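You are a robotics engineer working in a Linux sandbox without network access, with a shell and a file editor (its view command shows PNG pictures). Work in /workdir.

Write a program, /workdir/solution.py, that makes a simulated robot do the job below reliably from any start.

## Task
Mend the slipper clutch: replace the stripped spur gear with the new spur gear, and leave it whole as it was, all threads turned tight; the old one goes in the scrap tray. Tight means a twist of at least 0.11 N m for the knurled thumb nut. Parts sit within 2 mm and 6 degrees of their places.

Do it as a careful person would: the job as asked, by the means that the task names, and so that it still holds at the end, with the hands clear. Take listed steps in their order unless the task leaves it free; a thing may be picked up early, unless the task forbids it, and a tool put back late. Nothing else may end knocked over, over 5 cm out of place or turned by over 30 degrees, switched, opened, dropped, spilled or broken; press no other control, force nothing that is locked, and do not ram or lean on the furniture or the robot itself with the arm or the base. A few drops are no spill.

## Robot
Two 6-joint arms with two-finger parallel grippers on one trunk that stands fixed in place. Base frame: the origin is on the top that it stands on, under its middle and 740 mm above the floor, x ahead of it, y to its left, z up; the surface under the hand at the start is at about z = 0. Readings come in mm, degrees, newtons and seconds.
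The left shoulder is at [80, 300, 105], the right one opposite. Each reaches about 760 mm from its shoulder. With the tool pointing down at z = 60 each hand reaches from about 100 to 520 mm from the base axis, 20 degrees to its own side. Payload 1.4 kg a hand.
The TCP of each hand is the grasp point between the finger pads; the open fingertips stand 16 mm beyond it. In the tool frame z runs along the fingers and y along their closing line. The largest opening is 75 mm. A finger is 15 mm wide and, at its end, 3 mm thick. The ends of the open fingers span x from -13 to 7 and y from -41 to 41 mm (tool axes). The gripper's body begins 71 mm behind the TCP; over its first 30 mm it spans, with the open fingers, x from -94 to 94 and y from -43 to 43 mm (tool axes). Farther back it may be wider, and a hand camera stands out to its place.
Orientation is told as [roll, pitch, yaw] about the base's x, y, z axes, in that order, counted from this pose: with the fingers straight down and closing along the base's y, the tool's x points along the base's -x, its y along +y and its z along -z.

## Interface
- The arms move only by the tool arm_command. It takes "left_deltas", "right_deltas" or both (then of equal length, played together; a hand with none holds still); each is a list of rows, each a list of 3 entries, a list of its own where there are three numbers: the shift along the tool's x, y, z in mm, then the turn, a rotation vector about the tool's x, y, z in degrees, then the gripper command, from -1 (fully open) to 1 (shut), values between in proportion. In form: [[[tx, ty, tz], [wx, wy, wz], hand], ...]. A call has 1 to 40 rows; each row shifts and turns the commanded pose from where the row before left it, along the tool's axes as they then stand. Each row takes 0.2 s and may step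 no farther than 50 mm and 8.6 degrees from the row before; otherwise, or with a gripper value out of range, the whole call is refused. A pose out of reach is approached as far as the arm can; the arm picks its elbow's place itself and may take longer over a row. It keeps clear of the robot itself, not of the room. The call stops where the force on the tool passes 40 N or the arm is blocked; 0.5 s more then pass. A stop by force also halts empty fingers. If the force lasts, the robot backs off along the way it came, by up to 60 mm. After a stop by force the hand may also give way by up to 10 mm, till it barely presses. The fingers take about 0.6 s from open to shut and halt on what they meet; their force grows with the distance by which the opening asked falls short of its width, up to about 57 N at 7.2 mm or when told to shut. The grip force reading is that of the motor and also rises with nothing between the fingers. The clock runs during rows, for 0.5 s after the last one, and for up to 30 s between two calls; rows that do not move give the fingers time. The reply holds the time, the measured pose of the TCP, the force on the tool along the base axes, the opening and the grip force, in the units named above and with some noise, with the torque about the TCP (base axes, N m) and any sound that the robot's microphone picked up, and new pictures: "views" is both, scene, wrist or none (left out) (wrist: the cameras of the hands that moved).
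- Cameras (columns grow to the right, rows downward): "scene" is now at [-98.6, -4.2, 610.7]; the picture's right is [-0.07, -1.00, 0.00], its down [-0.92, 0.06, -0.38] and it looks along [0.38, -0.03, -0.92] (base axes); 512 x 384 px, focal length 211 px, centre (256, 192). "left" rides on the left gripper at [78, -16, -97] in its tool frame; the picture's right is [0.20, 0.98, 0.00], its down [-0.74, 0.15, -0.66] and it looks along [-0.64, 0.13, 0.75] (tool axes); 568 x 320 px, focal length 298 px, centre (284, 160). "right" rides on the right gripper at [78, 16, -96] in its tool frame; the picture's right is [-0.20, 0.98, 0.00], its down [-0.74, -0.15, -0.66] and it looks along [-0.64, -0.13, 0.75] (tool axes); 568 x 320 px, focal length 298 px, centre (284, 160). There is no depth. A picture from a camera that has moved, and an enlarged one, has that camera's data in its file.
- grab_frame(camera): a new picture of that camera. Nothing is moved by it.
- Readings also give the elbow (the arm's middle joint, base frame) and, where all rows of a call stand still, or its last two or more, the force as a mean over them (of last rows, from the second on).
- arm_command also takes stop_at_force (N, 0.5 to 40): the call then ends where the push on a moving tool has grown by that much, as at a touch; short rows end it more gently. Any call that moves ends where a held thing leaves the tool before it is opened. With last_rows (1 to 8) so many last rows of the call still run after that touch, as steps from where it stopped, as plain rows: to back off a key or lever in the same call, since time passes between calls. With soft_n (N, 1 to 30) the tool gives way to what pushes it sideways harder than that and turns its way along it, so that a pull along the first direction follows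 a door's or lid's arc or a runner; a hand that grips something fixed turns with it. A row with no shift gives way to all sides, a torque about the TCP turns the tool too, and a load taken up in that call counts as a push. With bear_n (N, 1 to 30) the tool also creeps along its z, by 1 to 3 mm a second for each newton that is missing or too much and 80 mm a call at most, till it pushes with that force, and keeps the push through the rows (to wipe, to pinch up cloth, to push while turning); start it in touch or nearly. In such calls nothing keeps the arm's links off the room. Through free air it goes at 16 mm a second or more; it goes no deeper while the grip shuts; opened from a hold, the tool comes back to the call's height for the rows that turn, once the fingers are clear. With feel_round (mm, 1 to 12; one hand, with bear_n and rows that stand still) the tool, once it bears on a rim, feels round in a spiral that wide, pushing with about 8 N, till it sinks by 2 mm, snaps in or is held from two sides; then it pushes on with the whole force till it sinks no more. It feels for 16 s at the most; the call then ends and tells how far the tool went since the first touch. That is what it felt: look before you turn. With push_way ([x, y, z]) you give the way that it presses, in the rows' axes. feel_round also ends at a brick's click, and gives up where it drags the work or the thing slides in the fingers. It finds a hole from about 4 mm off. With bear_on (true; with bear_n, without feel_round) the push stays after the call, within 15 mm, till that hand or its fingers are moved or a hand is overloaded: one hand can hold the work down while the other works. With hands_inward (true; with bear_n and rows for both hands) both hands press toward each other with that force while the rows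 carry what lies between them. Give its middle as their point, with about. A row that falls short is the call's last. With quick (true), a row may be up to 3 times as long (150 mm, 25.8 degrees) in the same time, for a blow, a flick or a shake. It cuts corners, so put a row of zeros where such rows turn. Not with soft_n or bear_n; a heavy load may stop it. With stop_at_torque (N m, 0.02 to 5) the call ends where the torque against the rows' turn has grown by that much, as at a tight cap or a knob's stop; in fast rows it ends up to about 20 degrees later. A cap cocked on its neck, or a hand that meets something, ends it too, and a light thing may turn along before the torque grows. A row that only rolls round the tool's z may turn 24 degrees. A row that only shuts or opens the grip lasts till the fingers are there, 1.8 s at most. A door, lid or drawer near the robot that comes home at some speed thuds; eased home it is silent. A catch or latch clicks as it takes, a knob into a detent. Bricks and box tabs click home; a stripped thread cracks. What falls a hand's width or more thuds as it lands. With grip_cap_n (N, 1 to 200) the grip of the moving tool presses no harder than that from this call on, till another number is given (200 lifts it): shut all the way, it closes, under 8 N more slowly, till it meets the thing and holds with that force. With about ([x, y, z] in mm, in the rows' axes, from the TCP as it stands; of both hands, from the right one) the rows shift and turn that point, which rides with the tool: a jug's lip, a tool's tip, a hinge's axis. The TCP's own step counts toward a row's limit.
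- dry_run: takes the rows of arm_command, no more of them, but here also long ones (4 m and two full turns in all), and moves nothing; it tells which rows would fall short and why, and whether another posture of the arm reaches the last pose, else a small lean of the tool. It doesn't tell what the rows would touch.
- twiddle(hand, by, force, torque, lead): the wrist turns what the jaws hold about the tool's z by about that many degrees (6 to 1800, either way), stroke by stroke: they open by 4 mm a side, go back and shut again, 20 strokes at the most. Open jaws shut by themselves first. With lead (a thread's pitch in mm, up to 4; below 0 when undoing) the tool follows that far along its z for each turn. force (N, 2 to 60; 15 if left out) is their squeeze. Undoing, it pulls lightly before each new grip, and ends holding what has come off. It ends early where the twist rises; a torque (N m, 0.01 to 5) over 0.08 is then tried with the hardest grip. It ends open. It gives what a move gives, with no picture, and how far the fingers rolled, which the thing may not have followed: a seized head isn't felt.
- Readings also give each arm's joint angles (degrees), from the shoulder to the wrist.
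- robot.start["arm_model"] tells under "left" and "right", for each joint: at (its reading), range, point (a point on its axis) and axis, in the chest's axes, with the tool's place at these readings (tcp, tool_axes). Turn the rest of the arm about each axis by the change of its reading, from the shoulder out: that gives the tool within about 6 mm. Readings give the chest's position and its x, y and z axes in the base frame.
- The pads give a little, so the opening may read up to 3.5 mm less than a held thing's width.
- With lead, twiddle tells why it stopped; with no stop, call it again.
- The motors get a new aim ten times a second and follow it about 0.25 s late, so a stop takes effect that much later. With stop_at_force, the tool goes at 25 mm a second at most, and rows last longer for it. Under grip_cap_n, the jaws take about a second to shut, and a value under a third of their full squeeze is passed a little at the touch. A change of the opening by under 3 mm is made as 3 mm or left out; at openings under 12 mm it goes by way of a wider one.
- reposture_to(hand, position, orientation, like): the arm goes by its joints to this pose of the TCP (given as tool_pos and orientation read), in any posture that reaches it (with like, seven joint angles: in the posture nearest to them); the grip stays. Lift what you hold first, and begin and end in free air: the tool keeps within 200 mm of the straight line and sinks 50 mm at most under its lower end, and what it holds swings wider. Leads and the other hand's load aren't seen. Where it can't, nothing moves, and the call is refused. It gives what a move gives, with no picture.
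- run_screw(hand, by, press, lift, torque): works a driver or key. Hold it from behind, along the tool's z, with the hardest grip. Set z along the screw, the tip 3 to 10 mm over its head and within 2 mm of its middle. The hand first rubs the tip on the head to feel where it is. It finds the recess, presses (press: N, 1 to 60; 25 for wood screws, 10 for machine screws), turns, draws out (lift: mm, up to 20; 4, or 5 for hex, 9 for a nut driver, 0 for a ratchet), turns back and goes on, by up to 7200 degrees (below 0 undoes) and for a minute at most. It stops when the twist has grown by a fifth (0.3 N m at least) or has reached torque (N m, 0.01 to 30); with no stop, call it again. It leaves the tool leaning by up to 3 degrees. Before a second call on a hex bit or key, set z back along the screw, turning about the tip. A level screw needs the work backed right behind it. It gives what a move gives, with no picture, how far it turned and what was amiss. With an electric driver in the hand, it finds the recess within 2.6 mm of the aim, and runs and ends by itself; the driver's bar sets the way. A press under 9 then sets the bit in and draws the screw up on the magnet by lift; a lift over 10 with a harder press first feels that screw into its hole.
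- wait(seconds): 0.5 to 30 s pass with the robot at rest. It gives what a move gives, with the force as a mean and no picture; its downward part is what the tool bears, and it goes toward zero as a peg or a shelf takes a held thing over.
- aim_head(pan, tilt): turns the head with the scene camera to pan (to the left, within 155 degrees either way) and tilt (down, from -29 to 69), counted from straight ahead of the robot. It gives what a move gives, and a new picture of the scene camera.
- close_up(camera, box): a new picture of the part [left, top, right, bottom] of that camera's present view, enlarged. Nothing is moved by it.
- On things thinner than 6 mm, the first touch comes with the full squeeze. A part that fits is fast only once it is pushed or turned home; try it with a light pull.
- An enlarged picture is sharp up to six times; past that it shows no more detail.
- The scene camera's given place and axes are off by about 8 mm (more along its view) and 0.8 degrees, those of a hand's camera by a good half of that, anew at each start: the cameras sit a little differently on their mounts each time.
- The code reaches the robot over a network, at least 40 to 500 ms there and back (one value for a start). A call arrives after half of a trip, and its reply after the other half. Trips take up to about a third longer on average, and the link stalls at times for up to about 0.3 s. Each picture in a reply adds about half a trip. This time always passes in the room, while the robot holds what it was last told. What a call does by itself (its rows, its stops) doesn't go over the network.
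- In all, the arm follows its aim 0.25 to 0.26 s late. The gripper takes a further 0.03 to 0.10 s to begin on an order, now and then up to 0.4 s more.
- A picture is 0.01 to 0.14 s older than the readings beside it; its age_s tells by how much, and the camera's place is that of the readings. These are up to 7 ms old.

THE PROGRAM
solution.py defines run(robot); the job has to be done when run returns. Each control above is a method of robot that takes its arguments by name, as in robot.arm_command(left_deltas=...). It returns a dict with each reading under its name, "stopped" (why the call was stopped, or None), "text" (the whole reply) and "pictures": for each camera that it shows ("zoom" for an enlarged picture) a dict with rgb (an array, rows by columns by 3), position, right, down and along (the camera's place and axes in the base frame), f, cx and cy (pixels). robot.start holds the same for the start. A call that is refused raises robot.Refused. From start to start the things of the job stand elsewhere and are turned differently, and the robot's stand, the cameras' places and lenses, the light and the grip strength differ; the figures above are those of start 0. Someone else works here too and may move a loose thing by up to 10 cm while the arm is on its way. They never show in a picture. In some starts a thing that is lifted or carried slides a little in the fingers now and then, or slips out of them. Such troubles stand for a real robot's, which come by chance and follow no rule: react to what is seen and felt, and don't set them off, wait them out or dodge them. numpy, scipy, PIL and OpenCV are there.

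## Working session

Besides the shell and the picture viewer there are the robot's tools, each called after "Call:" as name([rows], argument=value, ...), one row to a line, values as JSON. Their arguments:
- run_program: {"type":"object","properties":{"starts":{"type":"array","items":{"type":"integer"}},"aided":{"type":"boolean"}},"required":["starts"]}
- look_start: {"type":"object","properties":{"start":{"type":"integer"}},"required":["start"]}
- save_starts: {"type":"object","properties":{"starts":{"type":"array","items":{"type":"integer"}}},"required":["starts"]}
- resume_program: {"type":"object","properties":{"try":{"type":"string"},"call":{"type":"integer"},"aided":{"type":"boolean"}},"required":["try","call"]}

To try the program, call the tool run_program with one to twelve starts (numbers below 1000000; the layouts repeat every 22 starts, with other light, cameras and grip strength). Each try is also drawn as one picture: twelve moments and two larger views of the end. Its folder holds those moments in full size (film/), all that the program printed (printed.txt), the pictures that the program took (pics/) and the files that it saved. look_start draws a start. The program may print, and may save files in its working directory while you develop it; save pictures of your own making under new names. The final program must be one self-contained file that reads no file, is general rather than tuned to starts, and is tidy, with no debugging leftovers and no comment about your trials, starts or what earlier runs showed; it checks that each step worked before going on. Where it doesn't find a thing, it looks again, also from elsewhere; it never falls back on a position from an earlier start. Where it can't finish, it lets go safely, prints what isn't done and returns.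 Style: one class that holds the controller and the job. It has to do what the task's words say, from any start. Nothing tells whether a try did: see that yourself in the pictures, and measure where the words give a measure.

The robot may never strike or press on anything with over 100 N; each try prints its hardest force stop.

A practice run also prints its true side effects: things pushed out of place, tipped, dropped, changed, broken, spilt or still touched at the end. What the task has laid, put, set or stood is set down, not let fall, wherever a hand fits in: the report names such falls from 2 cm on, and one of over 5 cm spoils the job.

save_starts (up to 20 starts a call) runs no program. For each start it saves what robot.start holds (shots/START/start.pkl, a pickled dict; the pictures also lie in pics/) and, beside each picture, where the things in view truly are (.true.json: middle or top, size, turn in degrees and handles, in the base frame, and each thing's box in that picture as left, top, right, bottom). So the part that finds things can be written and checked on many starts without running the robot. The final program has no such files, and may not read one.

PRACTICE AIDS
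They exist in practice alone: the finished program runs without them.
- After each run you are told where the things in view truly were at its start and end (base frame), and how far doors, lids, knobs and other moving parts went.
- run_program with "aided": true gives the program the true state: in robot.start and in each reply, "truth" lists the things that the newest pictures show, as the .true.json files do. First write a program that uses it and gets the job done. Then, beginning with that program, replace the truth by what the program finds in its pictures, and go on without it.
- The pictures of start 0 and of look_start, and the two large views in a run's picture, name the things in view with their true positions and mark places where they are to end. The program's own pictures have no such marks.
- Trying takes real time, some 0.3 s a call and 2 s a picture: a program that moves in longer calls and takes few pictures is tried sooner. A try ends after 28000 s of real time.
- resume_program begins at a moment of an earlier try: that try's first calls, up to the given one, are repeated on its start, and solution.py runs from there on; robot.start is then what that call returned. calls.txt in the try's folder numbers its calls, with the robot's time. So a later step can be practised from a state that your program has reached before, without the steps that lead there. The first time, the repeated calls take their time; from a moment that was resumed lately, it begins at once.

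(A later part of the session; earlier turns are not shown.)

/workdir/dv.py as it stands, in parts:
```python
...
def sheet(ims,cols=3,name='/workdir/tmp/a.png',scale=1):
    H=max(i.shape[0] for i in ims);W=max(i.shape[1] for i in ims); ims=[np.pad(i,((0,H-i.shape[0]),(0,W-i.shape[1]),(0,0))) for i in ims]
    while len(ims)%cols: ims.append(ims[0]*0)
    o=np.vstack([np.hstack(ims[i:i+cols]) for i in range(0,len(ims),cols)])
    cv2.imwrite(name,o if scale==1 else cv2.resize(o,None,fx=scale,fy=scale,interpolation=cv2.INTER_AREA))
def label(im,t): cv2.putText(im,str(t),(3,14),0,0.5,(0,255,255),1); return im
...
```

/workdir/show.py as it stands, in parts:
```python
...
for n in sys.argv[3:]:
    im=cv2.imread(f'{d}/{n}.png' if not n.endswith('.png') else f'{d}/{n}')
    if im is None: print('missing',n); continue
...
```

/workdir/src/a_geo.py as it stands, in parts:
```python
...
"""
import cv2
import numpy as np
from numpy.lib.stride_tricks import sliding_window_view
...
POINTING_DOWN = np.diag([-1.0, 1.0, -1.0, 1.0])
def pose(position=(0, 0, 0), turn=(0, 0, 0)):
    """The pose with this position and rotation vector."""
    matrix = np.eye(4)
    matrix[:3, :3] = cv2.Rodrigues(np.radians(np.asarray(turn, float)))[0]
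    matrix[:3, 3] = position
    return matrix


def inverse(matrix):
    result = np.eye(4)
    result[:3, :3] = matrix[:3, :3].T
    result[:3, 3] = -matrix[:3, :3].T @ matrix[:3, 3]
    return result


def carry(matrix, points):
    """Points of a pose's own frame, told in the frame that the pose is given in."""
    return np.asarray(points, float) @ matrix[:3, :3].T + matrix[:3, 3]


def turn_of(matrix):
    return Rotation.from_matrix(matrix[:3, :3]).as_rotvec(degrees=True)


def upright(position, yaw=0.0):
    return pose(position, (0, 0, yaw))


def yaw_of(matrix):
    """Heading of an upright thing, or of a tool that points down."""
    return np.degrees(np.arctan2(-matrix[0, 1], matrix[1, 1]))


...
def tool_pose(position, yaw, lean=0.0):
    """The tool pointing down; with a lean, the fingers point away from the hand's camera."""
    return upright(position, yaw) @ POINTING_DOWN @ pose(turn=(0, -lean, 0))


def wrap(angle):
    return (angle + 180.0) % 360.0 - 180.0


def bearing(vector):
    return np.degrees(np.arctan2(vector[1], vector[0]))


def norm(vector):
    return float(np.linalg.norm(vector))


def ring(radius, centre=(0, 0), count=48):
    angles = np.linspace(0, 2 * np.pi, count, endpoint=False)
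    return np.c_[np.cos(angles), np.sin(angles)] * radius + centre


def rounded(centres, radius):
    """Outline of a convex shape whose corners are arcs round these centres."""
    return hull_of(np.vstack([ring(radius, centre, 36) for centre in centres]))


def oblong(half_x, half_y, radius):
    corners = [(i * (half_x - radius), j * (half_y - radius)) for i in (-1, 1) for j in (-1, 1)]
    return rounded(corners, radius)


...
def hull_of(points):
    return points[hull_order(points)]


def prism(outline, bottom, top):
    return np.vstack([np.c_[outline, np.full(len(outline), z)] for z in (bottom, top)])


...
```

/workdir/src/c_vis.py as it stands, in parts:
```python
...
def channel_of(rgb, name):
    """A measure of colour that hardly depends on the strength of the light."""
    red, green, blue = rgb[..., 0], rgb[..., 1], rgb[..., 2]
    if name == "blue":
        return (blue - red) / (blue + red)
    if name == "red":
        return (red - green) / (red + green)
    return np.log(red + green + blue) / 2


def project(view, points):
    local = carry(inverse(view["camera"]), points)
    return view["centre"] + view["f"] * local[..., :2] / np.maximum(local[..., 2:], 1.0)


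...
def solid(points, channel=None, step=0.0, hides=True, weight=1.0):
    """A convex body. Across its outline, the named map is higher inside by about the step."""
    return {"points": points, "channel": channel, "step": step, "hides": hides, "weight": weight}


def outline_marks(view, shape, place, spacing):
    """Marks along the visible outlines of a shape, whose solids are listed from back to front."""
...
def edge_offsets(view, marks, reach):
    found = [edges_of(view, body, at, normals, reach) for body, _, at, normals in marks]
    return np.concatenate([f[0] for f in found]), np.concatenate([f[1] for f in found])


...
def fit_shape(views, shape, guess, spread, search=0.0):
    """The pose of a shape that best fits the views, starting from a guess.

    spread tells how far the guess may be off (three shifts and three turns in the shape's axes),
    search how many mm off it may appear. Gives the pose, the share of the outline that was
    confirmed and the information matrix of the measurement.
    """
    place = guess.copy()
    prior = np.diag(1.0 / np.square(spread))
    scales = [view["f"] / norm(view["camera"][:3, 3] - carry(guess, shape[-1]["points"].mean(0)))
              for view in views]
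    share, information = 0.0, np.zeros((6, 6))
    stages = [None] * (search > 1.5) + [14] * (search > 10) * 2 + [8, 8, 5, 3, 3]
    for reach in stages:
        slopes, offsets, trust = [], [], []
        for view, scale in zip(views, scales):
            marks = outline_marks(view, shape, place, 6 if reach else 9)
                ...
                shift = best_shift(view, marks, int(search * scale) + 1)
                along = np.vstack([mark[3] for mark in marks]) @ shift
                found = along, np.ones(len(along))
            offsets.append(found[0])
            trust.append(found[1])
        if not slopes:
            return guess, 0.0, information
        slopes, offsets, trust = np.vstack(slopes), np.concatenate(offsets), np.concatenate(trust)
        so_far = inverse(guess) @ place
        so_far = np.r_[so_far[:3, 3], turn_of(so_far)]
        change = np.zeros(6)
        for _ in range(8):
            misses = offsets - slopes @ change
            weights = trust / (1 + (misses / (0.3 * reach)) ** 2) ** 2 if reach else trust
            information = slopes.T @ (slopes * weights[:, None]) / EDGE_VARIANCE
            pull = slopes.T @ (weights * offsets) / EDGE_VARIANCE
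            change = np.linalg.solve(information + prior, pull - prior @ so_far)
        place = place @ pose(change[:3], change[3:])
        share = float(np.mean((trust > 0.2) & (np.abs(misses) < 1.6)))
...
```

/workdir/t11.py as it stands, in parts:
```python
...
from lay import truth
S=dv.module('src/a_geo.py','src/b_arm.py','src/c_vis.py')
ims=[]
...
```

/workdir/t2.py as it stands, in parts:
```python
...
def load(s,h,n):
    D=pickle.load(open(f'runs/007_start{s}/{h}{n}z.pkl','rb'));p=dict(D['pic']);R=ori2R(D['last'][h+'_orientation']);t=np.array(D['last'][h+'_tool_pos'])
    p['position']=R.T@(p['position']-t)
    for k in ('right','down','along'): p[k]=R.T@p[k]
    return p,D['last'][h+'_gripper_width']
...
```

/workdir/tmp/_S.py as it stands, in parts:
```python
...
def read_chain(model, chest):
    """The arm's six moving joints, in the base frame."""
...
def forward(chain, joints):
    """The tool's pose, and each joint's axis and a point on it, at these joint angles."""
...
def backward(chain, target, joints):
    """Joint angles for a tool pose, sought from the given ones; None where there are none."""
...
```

View /workdir/tmp/a.png

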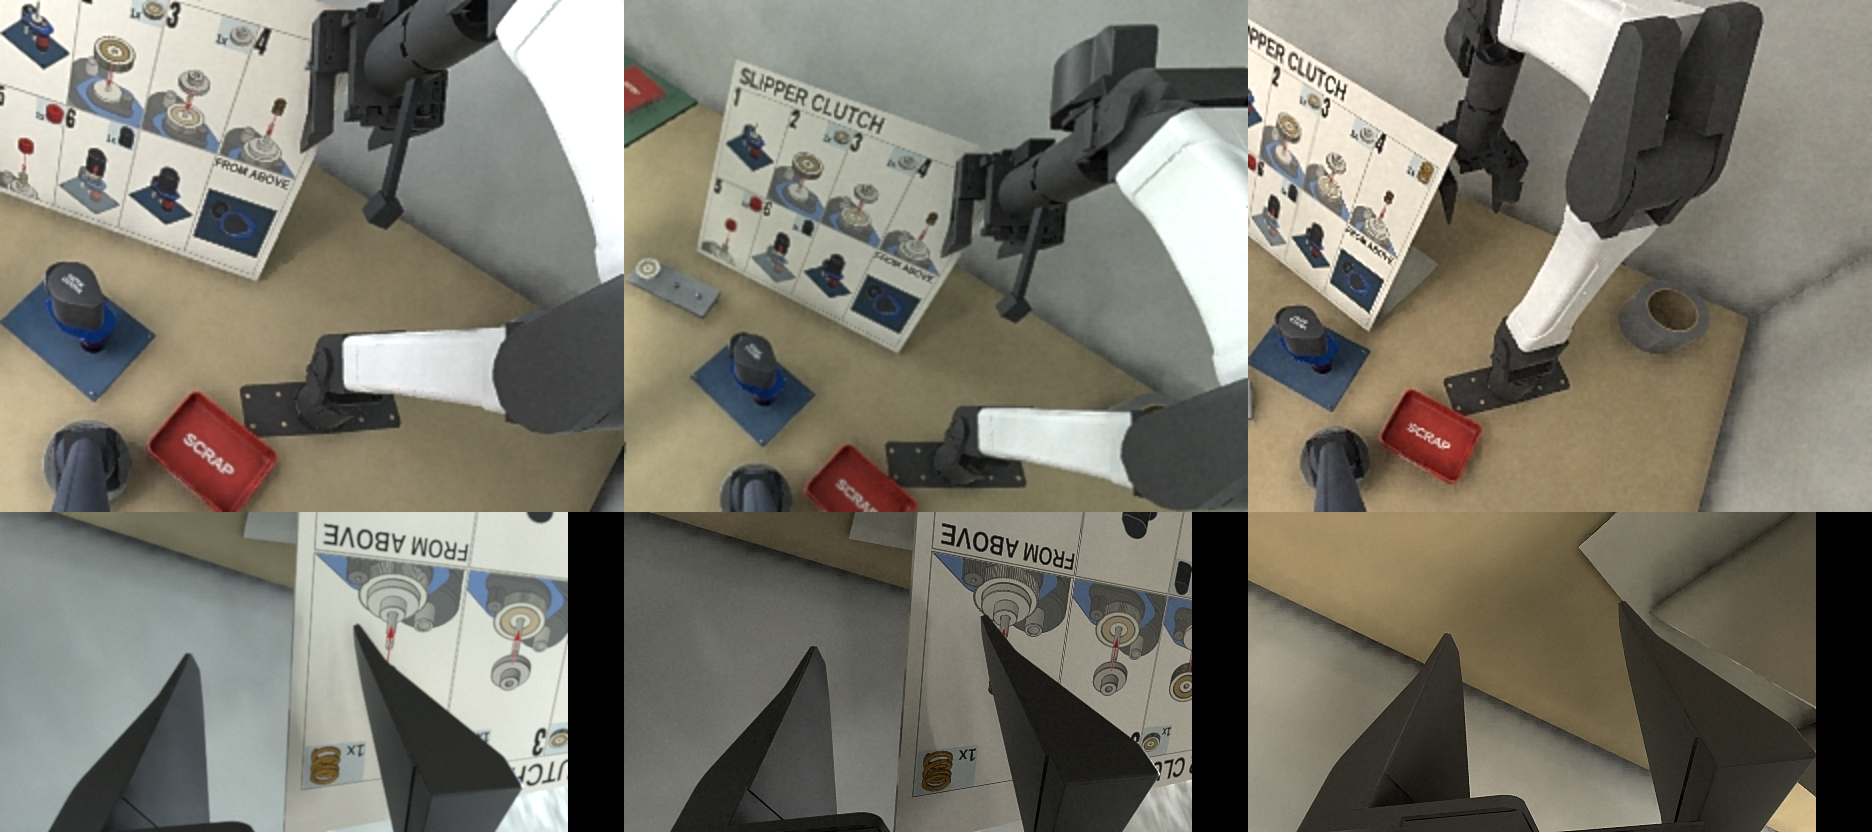

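```bash
cd /workdir; python3 - <<'EOF'
import re
s=open('src/c_vis.py').read()
s=s.replace('''    if name == "red":
''','''    if name == "grey":
        return -np.abs(blue - red) / (blue + red)
    if name == "red":
''')
s=s.replace('''    spread tells how far the guess may be off (three shifts and three turns in the shape's axes),
    search how many mm off it may appear. Gives the pose, the share of the outline that was
    confirmed and the information matrix of the measurement.''','''    spread is the covariance of the guess (three shifts and three turns in the shape's axes),
    search how many mm off it may appear. Gives the pose, the share of the outline that was
    confirmed and the information matrix of the measurement.''')
s=s.replace("prior = np.diag(1.0 / np.square(spread))","prior = np.linalg.inv(spread)")
s=s.replace('''        so_far = inverse(guess) @ place
        so_far = np.r_[so_far[:3, 3], turn_of(so_far)]
''','''        so_far = offset_of(guess, place)
''')
open('src/c_vis.py','w').write(s)
s=open('src/a_geo.py').read()
s=s.replace('''def upright(''','''def offset_of(start, end):
    """The shift and the turn that lead from one pose to another, in the first one's axes."""
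    step = inverse(start) @ end
    return np.r_[step[:3, 3], turn_of(step)]


def between(start, end, share):
    offset = offset_of(start, end) * share
    return start @ pose(offset[:3], offset[3:])


def raised(matrix, by):
    return pose((0, 0, by)) @ matrix


def variances(*spreads):
    return np.diag(np.square(np.array(spreads, float)))


def upright(''')
s=s.replace("import cv2\n","from types import SimpleNamespace\n\nimport cv2\n")
open('src/a_geo.py','w').write(s)
EOF
cat > src/d_shapes.py <<'EOF'


# ---------------------------------------------------------------------------------------------
# The things' shapes. A part's origin is the middle of its underside, on its bore's axis.
# ---------------------------------------------------------------------------------------------

def disc(radius, bottom, top, centre=(0, 0)):
    return prism(ring(radius, centre), bottom, top)


def egg(radius, nose_radius, nose_at):
    return hull_of(np.vstack([ring(radius), ring(nose_radius, (nose_at, 0))]))


def moved(shape, place):
    return [dict(body, points=carry(place, body["points"])) for body in shape]


def finger_shape(width):
    """Both fingers in the tool's frame: first their tips, then their upper parts."""
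    tip = [(6, 0, 15.7), (6, 2.86, 15.7), (-4.64, 0, 15.7), (-4.64, 2.86, 15.7),
           (7.31, 2.16, 13.02), (7.31, 0, 13.02), (-17.3, 0, 1.32)]
    middle = [(7.17, 7.25, -12.26), (7.17, 0.41, -12.26), (-27.47, 0.41, -12.26)]
    root = [(8.33, 24.3, -55), (8.33, 2.68, -55), (-63.71, 2.68, -55)]
    return [solid((np.array(points) + (0, width / 2, 0)) * (1, side, 1), channel, -0.25)
            for points, channel in ((tip + middle, "light"), (middle + root, None))
            for side in (-1, 1)]


MOTOR_PLATE = rounded([(x, side * y) for x, y in ((-20, 12), (8, 20), (40, 10)) for side in (-1, 1)], 13)
CLUTCH = [solid(prism(oblong(85, 62.2, 2), 0, 5.1), "blue", 0.3),
          solid(disc(25, 8, 59, (-43, 22))),
          solid(disc(15, 4, 60, (29, 0))),
          solid(prism(MOTOR_PLATE, 60.4, 62.8), "blue", 0.25),
          solid(disc(7.2, 71.2, 71.2, (-42.4, 22.2)), "light", 0.2),
          solid(prism(egg(23.8, 9.1, 29.3), 62.8, 65.3), "blue", -0.3),
          solid(disc(7.5, 65, 81, (29.3, 0)))]
SHAFT_TOP = 114.5


def make_part(name, shape, height, width, seat, tips):
    """seat is its underside's height on the shaft, tips that of the fingertips above its underside."""
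    return SimpleNamespace(name=name, shape=shape, height=height, width=width, seat=seat, tips=tips)


COVER = make_part("gear cover", [solid(prism(egg(27.2, 12.8, 29), 0, 56.7), "grey", 0.15)], 58, 53, 62.8, 24)
NUT = make_part("thumb nut", [solid(disc(9.86, 0.5, 9.3), "red", 0.25)], 10, 20, 105.8, 1.2)
SPRING = make_part("spring", [solid(disc(6.5, 0, 16))], 16, 13, 92, 4)
PLATE = make_part("slipper plate", [solid(disc(17.07, 0.1, 4.7), "blue", 0.1), solid(disc(7.5, 4.7, 12))], 12, 34, 80, 1.0)
OLD_GEAR = make_part("stripped gear", [solid(disc(21.5, 0, 8))], 8, 43, 72, 1.0)
NEW_GEAR = make_part("new gear", [solid(disc(21.5, 0, 8), "light", 0.2)], 8, 43, 72, 1.0)
EOF
cat > src/e_ctl.py <<'EOF'


# ---------------------------------------------------------------------------------------------
# The controller and the job
# ---------------------------------------------------------------------------------------------

TIP_AHEAD = 15.7        # of the TCP
FULL_OPENING = 75.0
TRAVEL_HEIGHT = 134.0   # of the lowest point of the hand and its load
SWING_RADIUS = 230.0    # an arm draws in at least this far before it swings round its base

# An arm's errors: joint offsets, joint slack, camera mount, and two landmarks' poses.
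OFFSETS, SLACK, MOUNT = slice(0, 6), slice(6, 12), slice(12, 18)
LANDMARKS = {"clutch": slice(18, 24), "thing": slice(24, 30)}
SLACK_SPREAD = np.array([0.15, 0.08, 0.08, 0.25, 0.15, 0.15])
FIT_FLOOR = variances(0.08, 0.08, 0.15, 0.05, 0.05, 0.05)


class Trouble(Exception):
    """A step could not be done."""


class ClutchMender:
    def __init__(self, robot):
        self.robot = robot
        self.arms = [self.make_arm(name) for name in ("left", "right")]
        self.arm = None
        self.stack = []

    # ----- Arms and their readings -----

    def make_arm(self, name):
        start = self.robot.start
        chest = pose(start["chest position"])
        chest[:3, :3] = np.array(start["chest axes"]).T
        chain = read_chain(start["arm_model"][name], chest)
        arm = SimpleNamespace(name=name, chain=chain, base=chain["points"][0][:2], grip=-1.0,
                              errors=np.zeros(12), landmarks={}, held=None, in_hand=None,
                              spread=np.zeros((30, 30)), last_look=chain["at"])
        self.note_readings(arm, start)
        arm.aim = arm.read
        arm.lens = make_view(start["pictures"][name])
        arm.given_mount = inverse(arm.read) @ arm.lens["camera"]
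        arm.mount = arm.given_mount
        arm.spread[:18, :18] = variances(*[2.0] * 6, *SLACK_SPREAD, 5, 5, 5, 0.4, 0.4, 0.4)
        return arm

    @staticmethod
    def note_readings(arm, reply):
        arm.read = pose(reply[arm.name + "_tool_pos"])
        arm.read[:3, :3] = Rotation.from_euler("xyz", reply[arm.name + "_orientation"], degrees=True).as_matrix()
        arm.read = arm.read @ POINTING_DOWN
        arm.joints = backward(arm.chain, arm.read, np.array(reply[arm.name + "_joint angles"])[MOVING_JOINTS])
        arm.width = reply[arm.name + "_gripper_width"]
        arm.force = np.array(reply[arm.name + "_ft_force"])
        arm.torque = np.array(reply[arm.name + "_ft_torque"])

    def joint_errors(self):
        return self.arm.errors[OFFSETS] + self.arm.errors[SLACK]

    def tool(self):
        """Where the tool truly is."""
        return forward(self.arm.chain, self.arm.joints + self.joint_errors())[0]

    def joints_for(self, tool):
        """The joint readings that put the tool truly there, whether in their range or not."""
        out = bearing(tool[:2, 3] - self.arm.base)
        seed = np.array([out, 10, 100, 60, 90, wrap(out - yaw_of(tool))])
        joints = backward(self.arm.chain, tool, seed)
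        return None if joints is None else joints - self.joint_errors()

    def reaches(self, tool, margin=1.5):
        joints, limits = self.joints_for(tool), self.arm.chain["range"]
        return joints is not None and (joints > limits[:, 0] + margin).all() and (joints < limits[:, 1] - margin).all()

    def leant_to_reach(self, tool):
        """The same pose, with the fingers leant outward as far as the wrist's range demands."""
        out = np.radians(bearing(tool[:2, 3] - self.arm.base))
        for lean in range(0, 62, 2):
            leant = pose(turn=lean * np.array([np.sin(out), -np.cos(out), 0])) @ tool
            leant[:3, 3] = tool[:3, 3]
            if self.reaches(leant):
                return leant
        raise Trouble("a place is out of reach")

    # ----- Moving -----

    def reading_for(self, tool):
        joints = self.joints_for(tool)
        if joints is None:
            raise Trouble("a place is out of reach")
        return forward(self.arm.chain, joints)[0]

    def command(self, aims, pace=30.0, rest=0, **options):
        """Lead the commanded pose through these poses. Tells whether the call was stopped."""
        arm, rows = self.arm, []
        for aim in aims:
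            offset, start = offset_of(arm.aim, aim), arm.aim
            count = int(max(norm(offset[:3]) / pace, norm(offset[3:]) / 8.4)) + 1
            for step in range(1, count + 1):
                reached = between(start, aim, step / count)
                rows.append([*offset_of(arm.aim, reached).reshape(2, 3).tolist(), arm.grip])
                arm.aim = reached
        rows += [[[0, 0, 0], [0, 0, 0], arm.grip]] * rest
        for first in range(0, len(rows), 40):
            self.reply = self.robot.arm_command(**{arm.name + "_deltas": rows[first:first + 40]}, **options)
            self.note_readings(arm, self.reply)
            if self.reply["stopped"] or "bear_n" in options:
                arm.aim = arm.read
            if self.reply["stopped"]:
                return True
        return False

    def move(self, *tools, **options):
        """Move the tool truly through these poses."""
        return self.command([self.reading_for(tool) for tool in tools], **options)

    def settle(self, tool, within=0.25):
        """Bring the free tool to this pose, making up for the lag of the soft joints."""
        wanted = self.reading_for(tool)
        for _ in range(6):
            miss = offset_of(self.arm.read, wanted)
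            if norm(miss[:3]) < within and norm(miss[3:]) < 1.5 * within:
                return
            self.command([self.arm.aim @ pose(miss[:3], miss[3:])])

    def set_opening(self, width, **options):
        self.arm.grip = float(np.clip(1 - 2 * width / FULL_OPENING, -1, 1))
        self.command([], rest=3, **options)

    def lowest_point(self, tool):
        """How far the fingertips or the held part hang below the TCP."""
        points = [(0, 0, TIP_AHEAD)]
        if self.arm.held:
            points += [p for body in self.arm.held.shape for p in carry(self.arm.in_hand, body["points"])]
        return tool[2, 3] - carry(tool, points)[:, 2].min()

    def travel(self, target, radius=SWING_RADIUS):
        """Go up, draw in, swing round the base, reach out and come down."""
        base, start = self.arm.base, self.tool()
        height = TRAVEL_HEIGHT + self.lowest_point(target)
        ends = [(bearing(tool[:2, 3] - base), norm(tool[:2, 3] - base), tool) for tool in (start, target)]
        (first, near, _), (last, far, _) = ends
        radius = min(radius, near, far)
        inner = []
        for out, distance, tool in ends:
            above = raised(tool, max(0.0, height - tool[2, 3]))
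            drawn_in = above.copy()
            drawn_in[:2, 3] = base + (tool[:2, 3] - base) * radius / distance
            inner.append((above, upright((0, 0, 0), -out) @ pose((*-base, 0)) @ drawn_in))
        steps = int(abs(last - first) / 15) + 2
        swing = [upright((*base, 0), first + (last - first) * share) @ between(inner[0][1], inner[1][1], share)
                 for share in np.linspace(0, 1, steps)]
        path = [start, inner[0][0], *swing, inner[1][0], target]
        fine = [between(a, b, share) for a, b in zip(path, path[1:])
                for share in np.linspace(0, 1, int(norm(b[:3, 3] - a[:3, 3]) / 28) + 2)[1:]
                if norm(offset_of(a, b)) > 1]
        if self.move(*[self.leant_to_reach(tool) for tool in fine]):
            raise Trouble("the arm was stopped on its way: %s" % self.reply["stopped"])

    # ----- Looking with a hand's camera -----

    def look(self, shape, place, margin=8.0):
        """An enlarged picture of a shape that is expected at this place."""
        arm = self.arm
        lens = dict(arm.lens, camera=self.tool() @ arm.mount)
        points = carry(place, np.vstack([body["points"] for body in shape if body["channel"]]))
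        pixels = project(lens, points)
        size = np.array(lens["rgb"].shape[1::-1], float)
        border = margin * lens["f"] / norm(points.mean(0) - lens["camera"][:3, 3])
        low, high = np.clip(pixels.min(0) - border, 0, size), np.clip(pixels.max(0) + border, 0, size)
        extent = size * np.clip(((high - low) / size).max(), 0.22, 1.0)
        corner = np.clip((low + high - extent) / 2, 0, size - extent)
        box = [int(round(value)) for value in (*corner, *(corner + extent))]
        view = make_view(self.robot.close_up(camera=arm.name, box=box)["pictures"]["zoom"])
        arm.read = view["camera"] @ inverse(arm.given_mount)
        arm.joints = backward(arm.chain, arm.read, arm.joints)
        kept = np.exp(-np.abs(arm.joints - arm.last_look) / 8.0)
        arm.last_look = arm.joints
        arm.errors[SLACK] *= kept
        arm.spread[SLACK] *= kept[:, None]
        arm.spread[:, SLACK] *= kept
        arm.spread[SLACK, SLACK] += np.diag((1 - kept ** 2) * SLACK_SPREAD ** 2)
        return view

    def aim_view(self, view, in_front=()):
        """Give a view the camera's true place, and mask what the hand and these bodies hide."""
        arm, tool = self.arm, self.tool()
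        view["camera"] = tool @ arm.mount
        in_front = list(in_front) + moved(finger_shape(arm.width), tool)
        if arm.held:
            in_front += moved(arm.held.shape, tool @ arm.in_hand)
        view["hidden"] = [hull_of(project(view, body["points"])) for body in in_front]

    def learn(self, view, shape, expected, slopes, search, least_share):
        """Fit a shape where it is expected, and correct the errors that explain the difference."""
        arm = self.arm
        centre = pose(np.vstack([body["points"] for body in shape]).mean(0))
        lever = np.eye(6)
        lever[:3, 3:] = np.radians(np.cross(centre[:3, 3], np.eye(3))).T
        spread = slopes @ arm.spread @ slopes.T + lever @ FIT_FLOOR @ lever.T
        place, share, information = fit_shape([view], shape, expected, spread, search)
        if share >= least_share:
            gain = arm.spread @ slopes.T
            change = gain @ np.linalg.solve(spread, offset_of(expected, place))
            arm.spread -= gain @ np.linalg.solve(np.eye(6) + information @ spread, information) @ gain.T
            arm.errors += change[:12]
            arm.mount = arm.mount @ pose(*change[MOUNT].reshape(2, 3))
            for name, landmark in arm.landmarks.items():
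                arm.landmarks[name] = landmark @ pose(*change[LANDMARKS[name]].reshape(2, 3))
        return share >= least_share

    @staticmethod
    def apparent_motion(place, axes, points):
        """How a thing seems to move, in its own axes, as the camera turns about these axes."""
        axes, points = axes @ place[:3, :3], carry(inverse(place), points)
        return -np.vstack([np.radians(np.cross(points, axes)).T, axes.T])

    def mount_slopes(self, view, place):
        slopes, camera = np.zeros((6, 30)), view["camera"]
        slopes[:3, 12:15] = -place[:3, :3].T @ camera[:3, :3]
        slopes[:, 15:18] = self.apparent_motion(place, camera[:3, :3].T, np.tile(camera[:3, 3], (3, 1)))
        return slopes

    def sight_fingers(self):
        """Learn the camera's mount from a picture of the open fingers."""
        shape = finger_shape(self.arm.width)
        view = self.look(shape, self.tool(), margin=12)
        view["camera"] = self.arm.mount
        return self.learn(view, shape, np.eye(4), self.mount_slopes(view, np.eye(4)), 12, 0.7)

    def set_landmark(self, name, place, *spreads):
        arm, slot = self.arm, LANDMARKS[name]
        arm.landmarks[name] = place
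        arm.spread[slot], arm.spread[:, slot] = 0, 0
        arm.spread[slot, slot] = variances(*spreads)

    def sight_landmark(self, name, shape, search=0.0, in_front=(), least_share=0.5):
        """Learn the arm's errors and a landmark's place from a picture of it."""
        arm = self.arm
        view = self.look(shape, arm.landmarks[name], margin=4 + search)
        self.aim_view(view, in_front)
        expected = arm.landmarks[name]
        slopes = self.mount_slopes(view, expected)
        _, axes, points = forward(arm.chain, arm.joints + self.joint_errors())
        slopes[:, OFFSETS] = slopes[:, SLACK] = self.apparent_motion(expected, axes, points)
        slopes[:, LANDMARKS[name]] = np.eye(6)
        return self.learn(view, shape, expected, slopes, search, least_share)

    def sight_clutch(self, search=0.0):
        shape = CLUTCH + [body for part in self.stack for body in moved(part.shape, pose((0, 0, part.seat)))]
        return self.sight_landmark("clutch", shape, search)
EOF
cat > devwrap.py <<'EOF'


# ======================= dev wrapper =======================
import pickle as _pk, time as _tm, sys as _sys
np.set_printoptions(precision=2, suppress=True, linewidth=200)
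_LOG = open('log.txt', 'w'); _N = [0]; _FITS = [0]; _CLK = [0.0]
def log(*a): print('[%d %.0fs]' % (_N[0], _CLK[0]), *a, file=_LOG, flush=True)
def P6(T): return np.r_[T[:3, 3], turn_of(T)]
def T6(T): return np.r_[T[:3, 3], yaw_of(T), turn_of(inverse(upright((0,0,0),yaw_of(T))) @ T @ POINTING_DOWN)[:2]]
class _Robot:
    def __init__(s, r): s._r = r; s.start = r.start; s.Refused = r.Refused; s.job = None; s.truth = r.start.get('truth'); s.moves = []
    def __getattr__(s, n):
        f = getattr(s._r, n)
        def g(**k):
            r = f(**k); _N[0] += 1; _CLK[0] = r.get('clock', _CLK[0])
            if r.get('truth'): s.truth = r['truth']
            if n not in ('close_up', 'grab_frame'):
                h = s.job.arm.name if s.job and s.job.arm else 'right'
                o = {a: (len(b) if a.endswith('deltas') else b) for a, b in k.items()}
                ex = [l for l in r['text'].split('\n') if not l.startswith(('left', 'right_', 'right j', 'chest', 'head', 'clock')) and l.strip()]
                if h + '_tool_pos' in r:
                    log(n[:7], o, r[h + '_tool_pos'], r[h + '_orientation'], 'F', r[h + '_ft_force'], 'T', r[h + '_ft_torque'], 'w', r[h + '_gripper_width'], r[h + '_finger_force'], r['stopped'] or '', ex or '')
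                    if s.job and s.job.arm: s.moves.append((_N[0], h, s.job.arm.aim.copy(), {a: b for a, b in r.items() if a.startswith(h)}, o, r['stopped']))
                else: log(n, o, ex)
            return r
        return g
def _draw(view, shape, place):
    im = view['rgb'][:, :, ::-1]; im = cv2.convertScaleAbs(im, alpha=min(2.5, 130 / im.mean()))
    marks = outline_marks(view, shape, place, 6)
    if marks:
        off, tr = edge_offsets(view, marks, 3); at = np.vstack([m[2] for m in marks])
        for a, o, t in zip(at, off, tr): cv2.circle(im, tuple(np.round(a * 16).astype(int)), 14, (0, 255, 0) if t > 0.2 and abs(o) < 1.6 else (255, 0, 255), -1, cv2.LINE_AA, 4)
    for h in view['hidden']: cv2.polylines(im, [np.round(np.clip(h,-1e4,1e4)).astype(np.int32)], True, (0, 128, 255), 1)
    return im
_mv = make_view
def make_view(picture, camera=None):
    v = _mv(picture, camera); v['raw'] = picture['rgb']; v['n'] = _N[0]; v['given'] = v['camera'].copy(); return v
_fit = fit_shape
def fit_shape(views, shape, guess, spread, search=0.0):
    place, share, info = _fit(views, shape, guess, spread, search); _FITS[0] += 1
    who = _sys._getframe(1).f_code.co_name + '<' + _sys._getframe(2).f_code.co_name + '<' + _sys._getframe(3).f_code.co_name
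    name = 'f%03d' % _FITS[0]; c = pose(shape[-1]['points'].mean(0))
    log(name, who, 'share %.2f' % share, 'moved', offset_of(guess @ c, place @ c))
    im = _draw(views[0], shape, place); cv2.putText(im, '%s [%d] %.2f' % (name, _N[0], share), (3, 14), 0, 0.5, (0, 255, 255), 1)
    cv2.imwrite(name + '.jpg', im, [1, 88])
    _pk.dump(dict(view={k: v for k, v in views[0].items() if k != 'rgb'}, shape=shape, guess=guess, spread=spread, search=search, place=place, share=share, who=who), open(name + '.pkl', 'wb'))
    return place, share, info
def checkpoint(job, tag):
    st = {k: v for k, v in job.__dict__.items() if k not in ('robot', 'reply')}
    parts = {id(v): k for k, v in globals().items() if isinstance(v, SimpleNamespace) and k.isupper()}
    class Pk(_pk.Pickler):
        def persistent_id(s, o): return parts.get(id(o))
    with open('ck_%d_%s.pkl' % (_N[0], tag), 'wb') as f: Pk(f).dump((st, _N[0], _FITS[0]))
    log('CHECKPOINT', tag)
def restore(robot, path):
    class Up(_pk.Unpickler):
        def persistent_load(s, i): return globals()[i]
    job = ClutchMender.__new__(ClutchMender); st, _N[0], _FITS[0] = Up(open(path, 'rb')).load(); job.__dict__.update(st)
    job.robot = _Robot(robot); job.robot.job = job; return job
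def fresh(robot):
    r = _Robot(robot); job = ClutchMender(r); r.job = job; return job
def snap(job, name, shape=None, place=None, margin=8):
    v = job.look(shape, place, margin) if shape else make_view(job.robot.grab_frame(camera=job.arm.name)['pictures'][job.arm.name])
    job.aim_view(v); cv2.imwrite(name + '.png', v['raw'][:, :, ::-1]); log('snap', name)
    _pk.dump(dict(view={k: x for k, x in v.items() if k != 'rgb'}, tool=job.tool(), place=place, width=job.arm.width, in_hand=job.arm.in_hand, clutch=job.arm.landmarks.get('clutch'), truth=job.robot.truth), open(name + '.pkl', 'wb'))
def done(job): _pk.dump(job.robot.moves, open('moves.pkl', 'wb'))
def true_of(job, name): return [t for t in job.robot.truth if t['name'] == name and 'centre' in t][0]
EOF
cat > mk.sh <<'EOF'
#!/bin/bash
cat src/*.py devwrap.py > solution.py; cat >> solution.py; python3 -m py_compile solution.py
EOF
cat > probe1.py <<'EOF'
def begin(robot):
    job=fresh(robot); c=true_of(job,'gear cover'); C=upright((*c['centre'][:2],0),c['yaw'])@pose((-7.4,0,0))
    job.arm=arm=job.arms[0 if c['yaw']<-100 else 1]; job.stack=[COVER]
    b0=bearing(arm.read[:2,3]-arm.base); b=bearing(C[:2,3]-arm.base); u=lambda a:np.array([np.cos(np.radians(a)),np.sin(np.radians(a))])
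    job.move(tool_pose((*(arm.base+150*u(b0)),160),b0,15)); log(job.sight_fingers(), offset_of(arm.given_mount,arm.mount))
    job.travel(tool_pose((*(arm.base+150*u(b)),160),b,15)); log(job.sight_fingers(), offset_of(arm.given_mount,arm.mount))
    job.set_landmark('clutch',C@upright((3,-3,0),1.5),10,10,.1,.05,.05,3)
    for i,(dy,back,z,lean) in enumerate(((0,70,150,5),(35,30,152,0),(-35,30,152,0),(-70,45,150,0),(0,20,150,0))):
        t=job.leant_to_reach(tool_pose((*(arm.landmarks['clutch'][:2,3]-back*u(b+dy)),z),b+dy,lean)); job.move(t); job.settle(t)
        log(job.sight_clutch(20 if i==0 else 5),arm.errors,P6(arm.landmarks['clutch']))
    log('true',P6(C),'sig',np.sqrt(np.diag(arm.spread)))
    return job
EOF
(cat probe1.py; cat <<'EOF'
def run(robot):
    job=begin(robot); arm=job.arm
    t=job.tool(); job.move(raised(t,-5)); t=job.tool(); rng=np.random.default_rng(0)
    for i in range(14):
        job.command([arm.aim@pose(rng.normal(size=3)*(1,1,.5)*(4 if i<7 else 0.6))],rest=i%2*3)
    done(job)
EOF
) | ./mk.sh
```

```text
(no output)
```

Call:
run_program(starts=[1,9,13,16], aided=true)

```text
start 1: the program ran to its end; ended at 50 s after 52 calls; force stops 0; side effects: none; picture: runs/011_start1/film.png
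truly, at the start (base frame, mm): new spur gear middle [60.0, -106.0, 24.0], turned -39.0 degrees; gear cover middle [320.0, -136.0, 92.0], turned -45.0 degrees; scrap tray top [467.0, -311.0, 4.0], turned -45.0 degrees; scrap tray middle [467.0, -311.0, 13.0], turned -45.0 degrees; leaflet middle [509.0, 35.0, 133.0], turned -48.0 degrees; peg block middle [101.0, -139.0, 13.0], turned -39.0 degrees
truly, at the end (base frame, mm): new spur gear middle [60.0, -106.0, 24.0], turned -39.0 degrees; gear cover middle [320.0, -136.0, 92.0], turned -45.0 degrees; scrap tray top [467.0, -311.0, 4.0], turned -45.0 degrees; peg block middle [101.0, -139.0, 13.0], turned -39.0 degrees; leaflet middle [509.0, 35.0, 133.0], turned -48.0 degrees; scrap tray middle [467.0, -311.0, 13.0], turned -45.0 degrees

start 9: the program ran to its end; ended at 64 s after 48 calls; force stops 0; side effects: none; picture: runs/011_start9/film.png
truly, at the start (base frame, mm): new spur gear middle [127.0, -76.0, 24.0], turned -79.0 degrees; gear cover middle [355.0, -171.0, 92.0], turned -45.0 degrees; scrap tray top [502.0, -346.0, 4.0], turned -45.0 degrees; scrap tray middle [502.0, -346.0, 13.0], turned -45.0 degrees; peg block middle [138.0, -127.0, 13.0], turned -79.0 degrees; leaflet middle [561.0, 26.0, 133.0], turned -53.0 degrees
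truly, at the end (base frame, mm): new spur gear middle [127.0, -76.0, 24.0], turned -79.0 degrees; gear cover middle [355.0, -171.0, 92.0], turned -45.0 degrees; scrap tray top [502.0, -346.0, 4.0], turned -45.0 degrees; peg block middle [138.0, -127.0, 13.0], turned -79.0 degrees; scrap tray middle [502.0, -346.0, 13.0], turned -45.0 degrees; leaflet middle [561.0, 26.0, 133.0], turned -53.0 degrees

start 13: the program ran to its end; ended at 58 s after 54 calls; force stops 0; side effects: none; picture: runs/011_start13/film.png
truly, at the start (base frame, mm): new spur gear middle [186.0, 41.0, 24.0], turned -76.0 degrees; gear cover middle [320.0, -207.0, 92.0], turned -45.0 degrees; scrap tray top [467.0, -382.0, 4.0], turned -45.0 degrees; scrap tray middle [467.0, -382.0, 13.0], turned -45.0 degrees; leaflet middle [564.0, -51.0, 133.0], turned -39.0 degrees; peg block middle [198.0, -10.0, 13.0], turned -76.0 degrees
truly, at the end (base frame, mm): new spur gear middle [186.0, 41.0, 24.0], turned -76.0 degrees; gear cover middle [320.0, -207.0, 92.0], turned -45.0 degrees; scrap tray top [467.0, -382.0, 4.0], turned -45.0 degrees; peg block middle [198.0, -10.0, 13.0], turned -76.0 degrees; scrap tray middle [467.0, -382.0, 13.0], turned -45.0 degrees; leaflet middle [564.0, -51.0, 133.0], turned -39.0 degrees

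start 16: the program crashed; ended at 24 s after 20 calls; force stops 0; side effects: none; picture: runs/011_start16/film.png
truly, at the start (base frame, mm): new spur gear middle [413.0, 194.0, 24.0], turned -119.0 degrees; gear cover middle [182.0, -2.0, 92.0], turned -135.0 degrees; scrap tray top [7.0, -148.0, 4.0], turned -135.0 degrees; peg block middle [387.0, 148.0, 13.0], turned -119.0 degrees; leaflet middle [443.0, -119.0, 133.0], turned -123.0 degrees; scrap tray middle [7.0, -148.0, 13.0], turned -135.0 degrees; duct tape middle [99.0, -587.0, 24.0], turned -135.0 degrees
truly, at the end (base frame, mm): new spur gear middle [413.0, 194.0, 24.0], turned -119.0 degrees; gear cover middle [182.0, -2.0, 92.0], turned -135.0 degrees; scrap tray top [7.0, -148.0, 4.0], turned -135.0 degrees; leaflet middle [443.0, -119.0, 133.0], turned -123.0 degrees; scrap tray middle [7.0, -148.0, 13.0], turned -135.0 degrees; peg block middle [387.0, 148.0, 13.0], turned -119.0 degrees; duct tape middle [99.0, -587.0, 24.0], turned -135.0 degrees
Traceback (most recent call last):
  File "solution.py", line 741, in run
    job=begin(robot); arm=job.arm
  File "solution.py", line 736, in begin
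    t=job.leant_to_reach(tool_pose((*(arm.landmarks['clutch'][:2,3]-back*u(b+dy)),z),b+dy,lean)); job.move(t); job.settle(t)
  File "solution.py", line 492, in leant_to_reach
    raise Trouble("a place is out of reach")
<run_path>.Trouble: a place is out of reach
```

```bash
cd /workdir; cut -c1-230 runs/011_start9/log.txt; cat > fits.py <<'EOF'
import sys,cv2,glob,dv
d=sys.argv[1]; cols=int(sys.argv[2]); ims=[]
for n in sys.argv[3:]:
    if '-' in n and n.replace('-','').isdigit(): a,b=map(int,n.split('-')); fs=[f'{d}/f{i:03d}.jpg' for i in range(a,b+1)]
    elif n.isdigit(): fs=[f'{d}/f{int(n):03d}.jpg']
    else: fs=sorted(glob.glob(f'{d}/{n}.png'))
    for f in fs:
        im=cv2.imread(f)
        if im is None: continue
        if f.endswith('png'): im=dv.label(cv2.convertScaleAbs(im,alpha=min(2.5,130/im.mean())),f.split('/')[-1][:-4])
        ims.append(im)
dv.sheet(ims,cols)
EOF
python3 fits.py runs/011_start9 3 1-7
```

```text
[1 2s] arm_com {'right_deltas': 7} [211.2, -299.9, 160.2] [0.1, -15.2, 0.3] F [1.1, -0.3, 1.6] T [0.02, -0.04, 0.04] w 75.0 0.1  
[2 2s] f001 learn<sight_fingers<begin share 0.71 moved [ 7.11  5.34  0.34  0.12  0.23 -0.14]
[2 2s] True [-3.77  5.76  5.13 -0.2   0.04  0.21]
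[3 5s] arm_com {'right_deltas': 4} [194.9, -236.2, 159.9] [0.2, -14.9, 25.0] F [-0.8, -0.8, -0.7] T [0.02, 0.06, 0.03] w 75.0 0.0  
[4 5s] f002 learn<sight_fingers<begin share 0.97 moved [-0.12 -0.06 -0.15 -0.12  0.18 -0.02]
[4 5s] True [-3.63  5.27  5.16 -0.4  -0.03  0.17]
[5 7s] arm_com {'right_deltas': 4} [285.7, -200.1, 150.3] [0.0, -5.1, 24.7] F [-2.4, -0.7, -1.6] T [-0.01, -0.01, -0.01] w 75.0 0.0  
[6 9s] arm_com {'right_deltas': 1} [286.2, -199.6, 149.6] [0.0, -5.0, 24.8] F [0.8, 0.2, 0.2] T [0.0, 0.01, 0.0] w 75.0 0.1  
[7 10s] arm_com {'right_deltas': 1} [286.2, -199.6, 149.6] [0.0, -5.0, 24.8] F [-0.7, 0.4, -0.4] T [-0.01, -0.02, -0.02] w 75.0 0.0  
[8 11s] arm_com {'right_deltas': 1} [286.5, -199.2, 149.5] [0.0, -5.0, 24.8] F [-0.3, -0.3, -0.4] T [-0.02, -0.03, -0.05] w 75.0 0.1  
[9 12s] arm_com {'right_deltas': 1} [287.5, -198.5, 150.5] [0.0, -5.0, 25.2] F [-1.7, -0.9, -0.4] T [-0.03, 0.0, -0.03] w 75.0 0.1  
[10 13s] arm_com {'right_deltas': 1} [286.0, -199.0, 149.3] [0.0, -4.9, 24.8] F [0.8, -0.6, -0.6] T [0.02, 0.02, 0.01] w 75.0 0.0  
[11 14s] arm_com {'right_deltas': 1} [286.4, -199.5, 150.6] [0.0, -5.0, 24.7] F [-1.2, -0.9, -1.4] T [0.02, 0.01, -0.03] w 75.0 0.0  
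[12 14s] f003 learn<sight_landmark<sight_clutch share 0.83 moved [-0.59 -1.4  -5.2  -1.13  2.4  -2.86]
[12 14s] True [ 0.9  -0.82  0.08 -1.16  1.69 -0.78  0.01 -0.    0.   -0.02  0.01 -0.  ] [ 354.81 -169.28    0.     -0.      0.    -44.83]
[13 17s] arm_com {'right_deltas': 5} [336.3, -197.3, 148.6] [2.5, 0.9, 57.9] F [-3.1, -1.6, -1.3] T [0.01, -0.04, -0.04] w 75.0 0.2  
[14 18s] arm_com {'right_deltas': 1} [335.0, -196.6, 148.5] [2.2, 0.5, 58.3] F [1.9, 0.3, 1.0] T [-0.03, -0.02, 0.01] w 75.0 0.1  
[15 18s] f004 learn<sight_landmark<sight_clutch share 0.92 moved [-0.95 -0.67  2.13 -0.39  0.1   0.12]
[15 18s] True [ 0.46  0.65 -1.33 -1.59  1.51 -2.1  -0.    0.01  0.01 -0.13  0.02  0.02] [ 362.86 -167.18    0.      0.      0.    -43.9 ]
[16 22s] arm_com {'right_deltas': 9} [322.0, -163.5, 151.8] [0.0, 2.8, -12.5] F [0.8, 1.0, 0.7] T [-0.03, 0.02, 0.03] w 75.0 0.1  
[17 23s] arm_com {'right_deltas': 1} [321.5, -163.0, 152.1] [-0.1, 2.8, -12.9] F [2.1, 0.4, -0.5] T [-0.02, 0.0, 0.03] w 75.0 0.1  
[18 24s] arm_com {'right_deltas': 1} [321.3, -163.4, 152.0] [-0.2, 2.9, -12.9] F [-2.6, -1.7, -2.3] T [0.01, -0.06, 0.0] w 75.0 0.0  
[19 25s] arm_com {'right_deltas': 1} [321.6, -162.7, 152.7] [-0.1, 2.8, -12.7] F [-2.4, -0.5, -0.8] T [-0.02, -0.01, -0.07] w 75.0 0.1  
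[20 26s] arm_com {'right_deltas': 1} [321.5, -162.8, 152.7] [0.0, 2.8, -12.5] F [0.2, -0.2, -0.6] T [0.01, 0.01, 0.0] w 75.0 0.0  
[21 28s] arm_com {'right_deltas': 1} [321.9, -163.0, 152.8] [0.0, 2.7, -12.5] F [0.6, 0.3, -0.1] T [0.03, 0.01, 0.04] w 75.0 0.1  
[22 29s] arm_com {'right_deltas': 1} [320.5, -163.3, 151.7] [-0.1, 2.9, -12.9] F [-1.9, -0.7, -1.7] T [0.02, -0.01, 0.04] w 75.0 0.0  
[23 29s] f005 learn<sight_landmark<sight_clutch share 0.97 moved [ 0.17  0.27 -0.43  0.23  0.   -0.04]
[23 29s] True [ 0.43  0.34 -1.01 -1.45  1.43 -2.05 -0.    0.01  0.01 -0.07  0.04 -0.01] [ 361.05 -168.02    0.      0.      0.    -44.1 ]
[24 31s] arm_com {'right_deltas': 5} [320.7, -138.3, 148.5] [-1.5, 2.1, -47.6] F [1.6, 0.7, 0.8] T [0.0, 0.06, 0.01] w 75.0 0.0  
[25 33s] arm_com {'right_deltas': 1} [320.7, -136.1, 149.0] [-1.3, 2.0, -47.6] F [-0.6, -0.4, -1.4] T [0.0, -0.01, 0.0] w 75.0 0.1  
[26 34s] arm_com {'right_deltas': 1} [320.1, -136.4, 150.2] [-1.7, 2.0, -47.9] F [-1.4, -1.0, -0.9] T [0.02, -0.04, 0.03] w 75.0 0.1  
[27 35s] arm_com {'right_deltas': 1} [320.9, -137.7, 149.6] [-1.7, 2.1, -47.5] F [-2.3, 0.6, -0.9] T [-0.01, -0.03, 0.04] w 75.0 0.1  
[28 36s] arm_com {'right_deltas': 1} [320.6, -137.5, 149.6] [-1.7, 2.1, -47.9] F [1.5, 1.3, 0.8] T [-0.01, 0.01, 0.05] w 75.0 0.0  
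[29 37s] arm_com {'right_deltas': 1} [320.5, -137.5, 149.4] [-1.8, 2.1, -47.9] F [1.5, -0.2, 0.1] T [-0.03, 0.01, 0.02] w 75.0 0.0  
[30 37s] f006 learn<sight_landmark<sight_clutch share 0.97 moved [ 1.05  0.93 -0.2   0.11 -0.09 -0.15]
[30 37s] True [ 0.4   0.29 -0.97 -1.43  1.41 -2.13  0.06 -0.01  0.02  0.08  0.03 -0.03] [ 361.37 -168.28   -0.      0.      0.    -44.13]
[31 41s] arm_com {'right_deltas': 9} [333.6, -176.7, 149.6] [1.3, 1.9, 22.0] F [2.4, 0.9, 2.0] T [-0.02, 0.07, -0.03] w 75.0 0.0  
[32 42s] arm_com {'right_deltas': 1} [333.3, -177.5, 149.2] [1.4, 2.0, 22.3] F [1.7, 1.1, 1.1] T [-0.01, 0.03, -0.03] w 75.0 0.0  
[33 42s] f007 learn<sight_landmark<sight_clutch share 0.90 moved [-0.78 -1.13  0.3  -0.15  0.09  0.16]
[33 42s] True [ 0.5   0.38 -1.06 -1.49  1.38 -2.43  0.04  0.02 -0.02 -0.08  0.03  0.08] [ 361.3  -167.52   -0.      0.      0.    -43.74]
[33 42s] true [ 349.77 -165.77    0.      0.      0.    -45.  ] sig [1.13 0.45 0.53 0.24 0.2  0.53 0.14 0.07 0.07 0.2  0.15 0.1  0.45 0.24 0.15 0.09 0.17 0.11 5.91 3.   0.1  0.05 0.05 1.32 0.   0.   0.   0.   0.   0.  ]
[34 44s] arm_com {'right_deltas': 1} [332.3, -178.3, 143.8] [1.4, 2.1, 22.3] F [1.9, 0.5, 1.1] T [-0.02, 0.05, -0.03] w 75.0 0.1  
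[35 45s] arm_com {'right_deltas': 1} [331.9, -178.3, 142.5] [1.4, 2.1, 22.3] F [1.9, 0.7, 0.8] T [0.04, 0.01, 0.02] w 75.0 0.0  
[36 47s] arm_com {'right_deltas': 4} [331.8, -180.1, 141.1] [1.4, 2.1, 22.3] F [0.9, 0.9, 0.6] T [0.02, 0.03, -0.01] w 75.0 0.0  
[37 48s] arm_com {'right_deltas': 1} [326.6, -179.0, 142.5] [1.4, 2.1, 22.5] F [2.7, 1.0, 0.6] T [0.02, 0.0, -0.03] w 75.0 0.0  
[38 50s] arm_com {'right_deltas': 4} [331.9, -179.3, 142.5] [1.4, 1.8, 22.4] F [-1.8, -0.6, -0.9] T [0.01, -0.01, -0.02] w 75.0 0.2  
[39 51s] arm_com {'right_deltas': 1} [340.0, -176.3, 145.3] [1.4, 1.9, 22.3] F [-1.9, -0.6, -1.6] T [0.03, -0.03, -0.03] w 75.0 0.0  
[40 53s] arm_com {'right_deltas': 4} [344.4, -177.7, 146.2] [1.4, 1.8, 22.4] F [-1.3, -0.9, -1.3] T [-0.01, -0.02, 0.01] w 75.0 0.1  
[41 54s] arm_com {'right_deltas': 1} [341.8, -175.3, 145.7] [1.4, 2.0, 22.6] F [2.8, 1.0, 0.6] T [-0.03, 0.0, -0.03] w 75.0 0.0  
[42 56s] arm_com {'right_deltas': 4} [341.7, -175.4, 145.7] [1.4, 2.0, 22.6] F [2.8, -0.2, 0.0] T [0.03, -0.04, -0.01] w 75.0 0.1  
[43 57s] arm_com {'right_deltas': 1} [340.8, -175.5, 146.5] [1.4, 1.9, 22.6] F [1.6, 1.3, 1.1] T [-0.03, 0.0, 0.02] w 75.0 0.0  
[44 58s] arm_com {'right_deltas': 4} [341.0, -175.6, 146.4] [1.4, 1.9, 22.6] F [-0.3, -0.7, -1.2] T [0.0, -0.01, 0.02] w 75.0 0.1  
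[45 60s] arm_com {'right_deltas': 1} [342.5, -175.6, 146.2] [1.4, 1.9, 22.5] F [-1.1, -0.9, -1.4] T [0.0, -0.03, -0.02] w 75.0 0.0  
[46 61s] arm_com {'right_deltas': 4} [342.2, -175.5, 146.1] [1.4, 1.9, 22.5] F [1.5, -0.5, -0.4] T [0.02, -0.02, 0.02] w 75.0 0.2  
[47 62s] arm_com {'right_deltas': 1} [342.3, -175.5, 146.1] [1.4, 1.9, 22.5] F [-1.1, -0.7, -1.7] T [0.01, -0.03, -0.01] w 75.0 0.1  
[48 64s] arm_com {'right_deltas': 4} [341.4, -176.2, 145.1] [1.4, 2.1, 22.4] F [1.7, 0.3, 0.5] T [-0.03, 0.05, 0.05] w 75.0 0.1  
```

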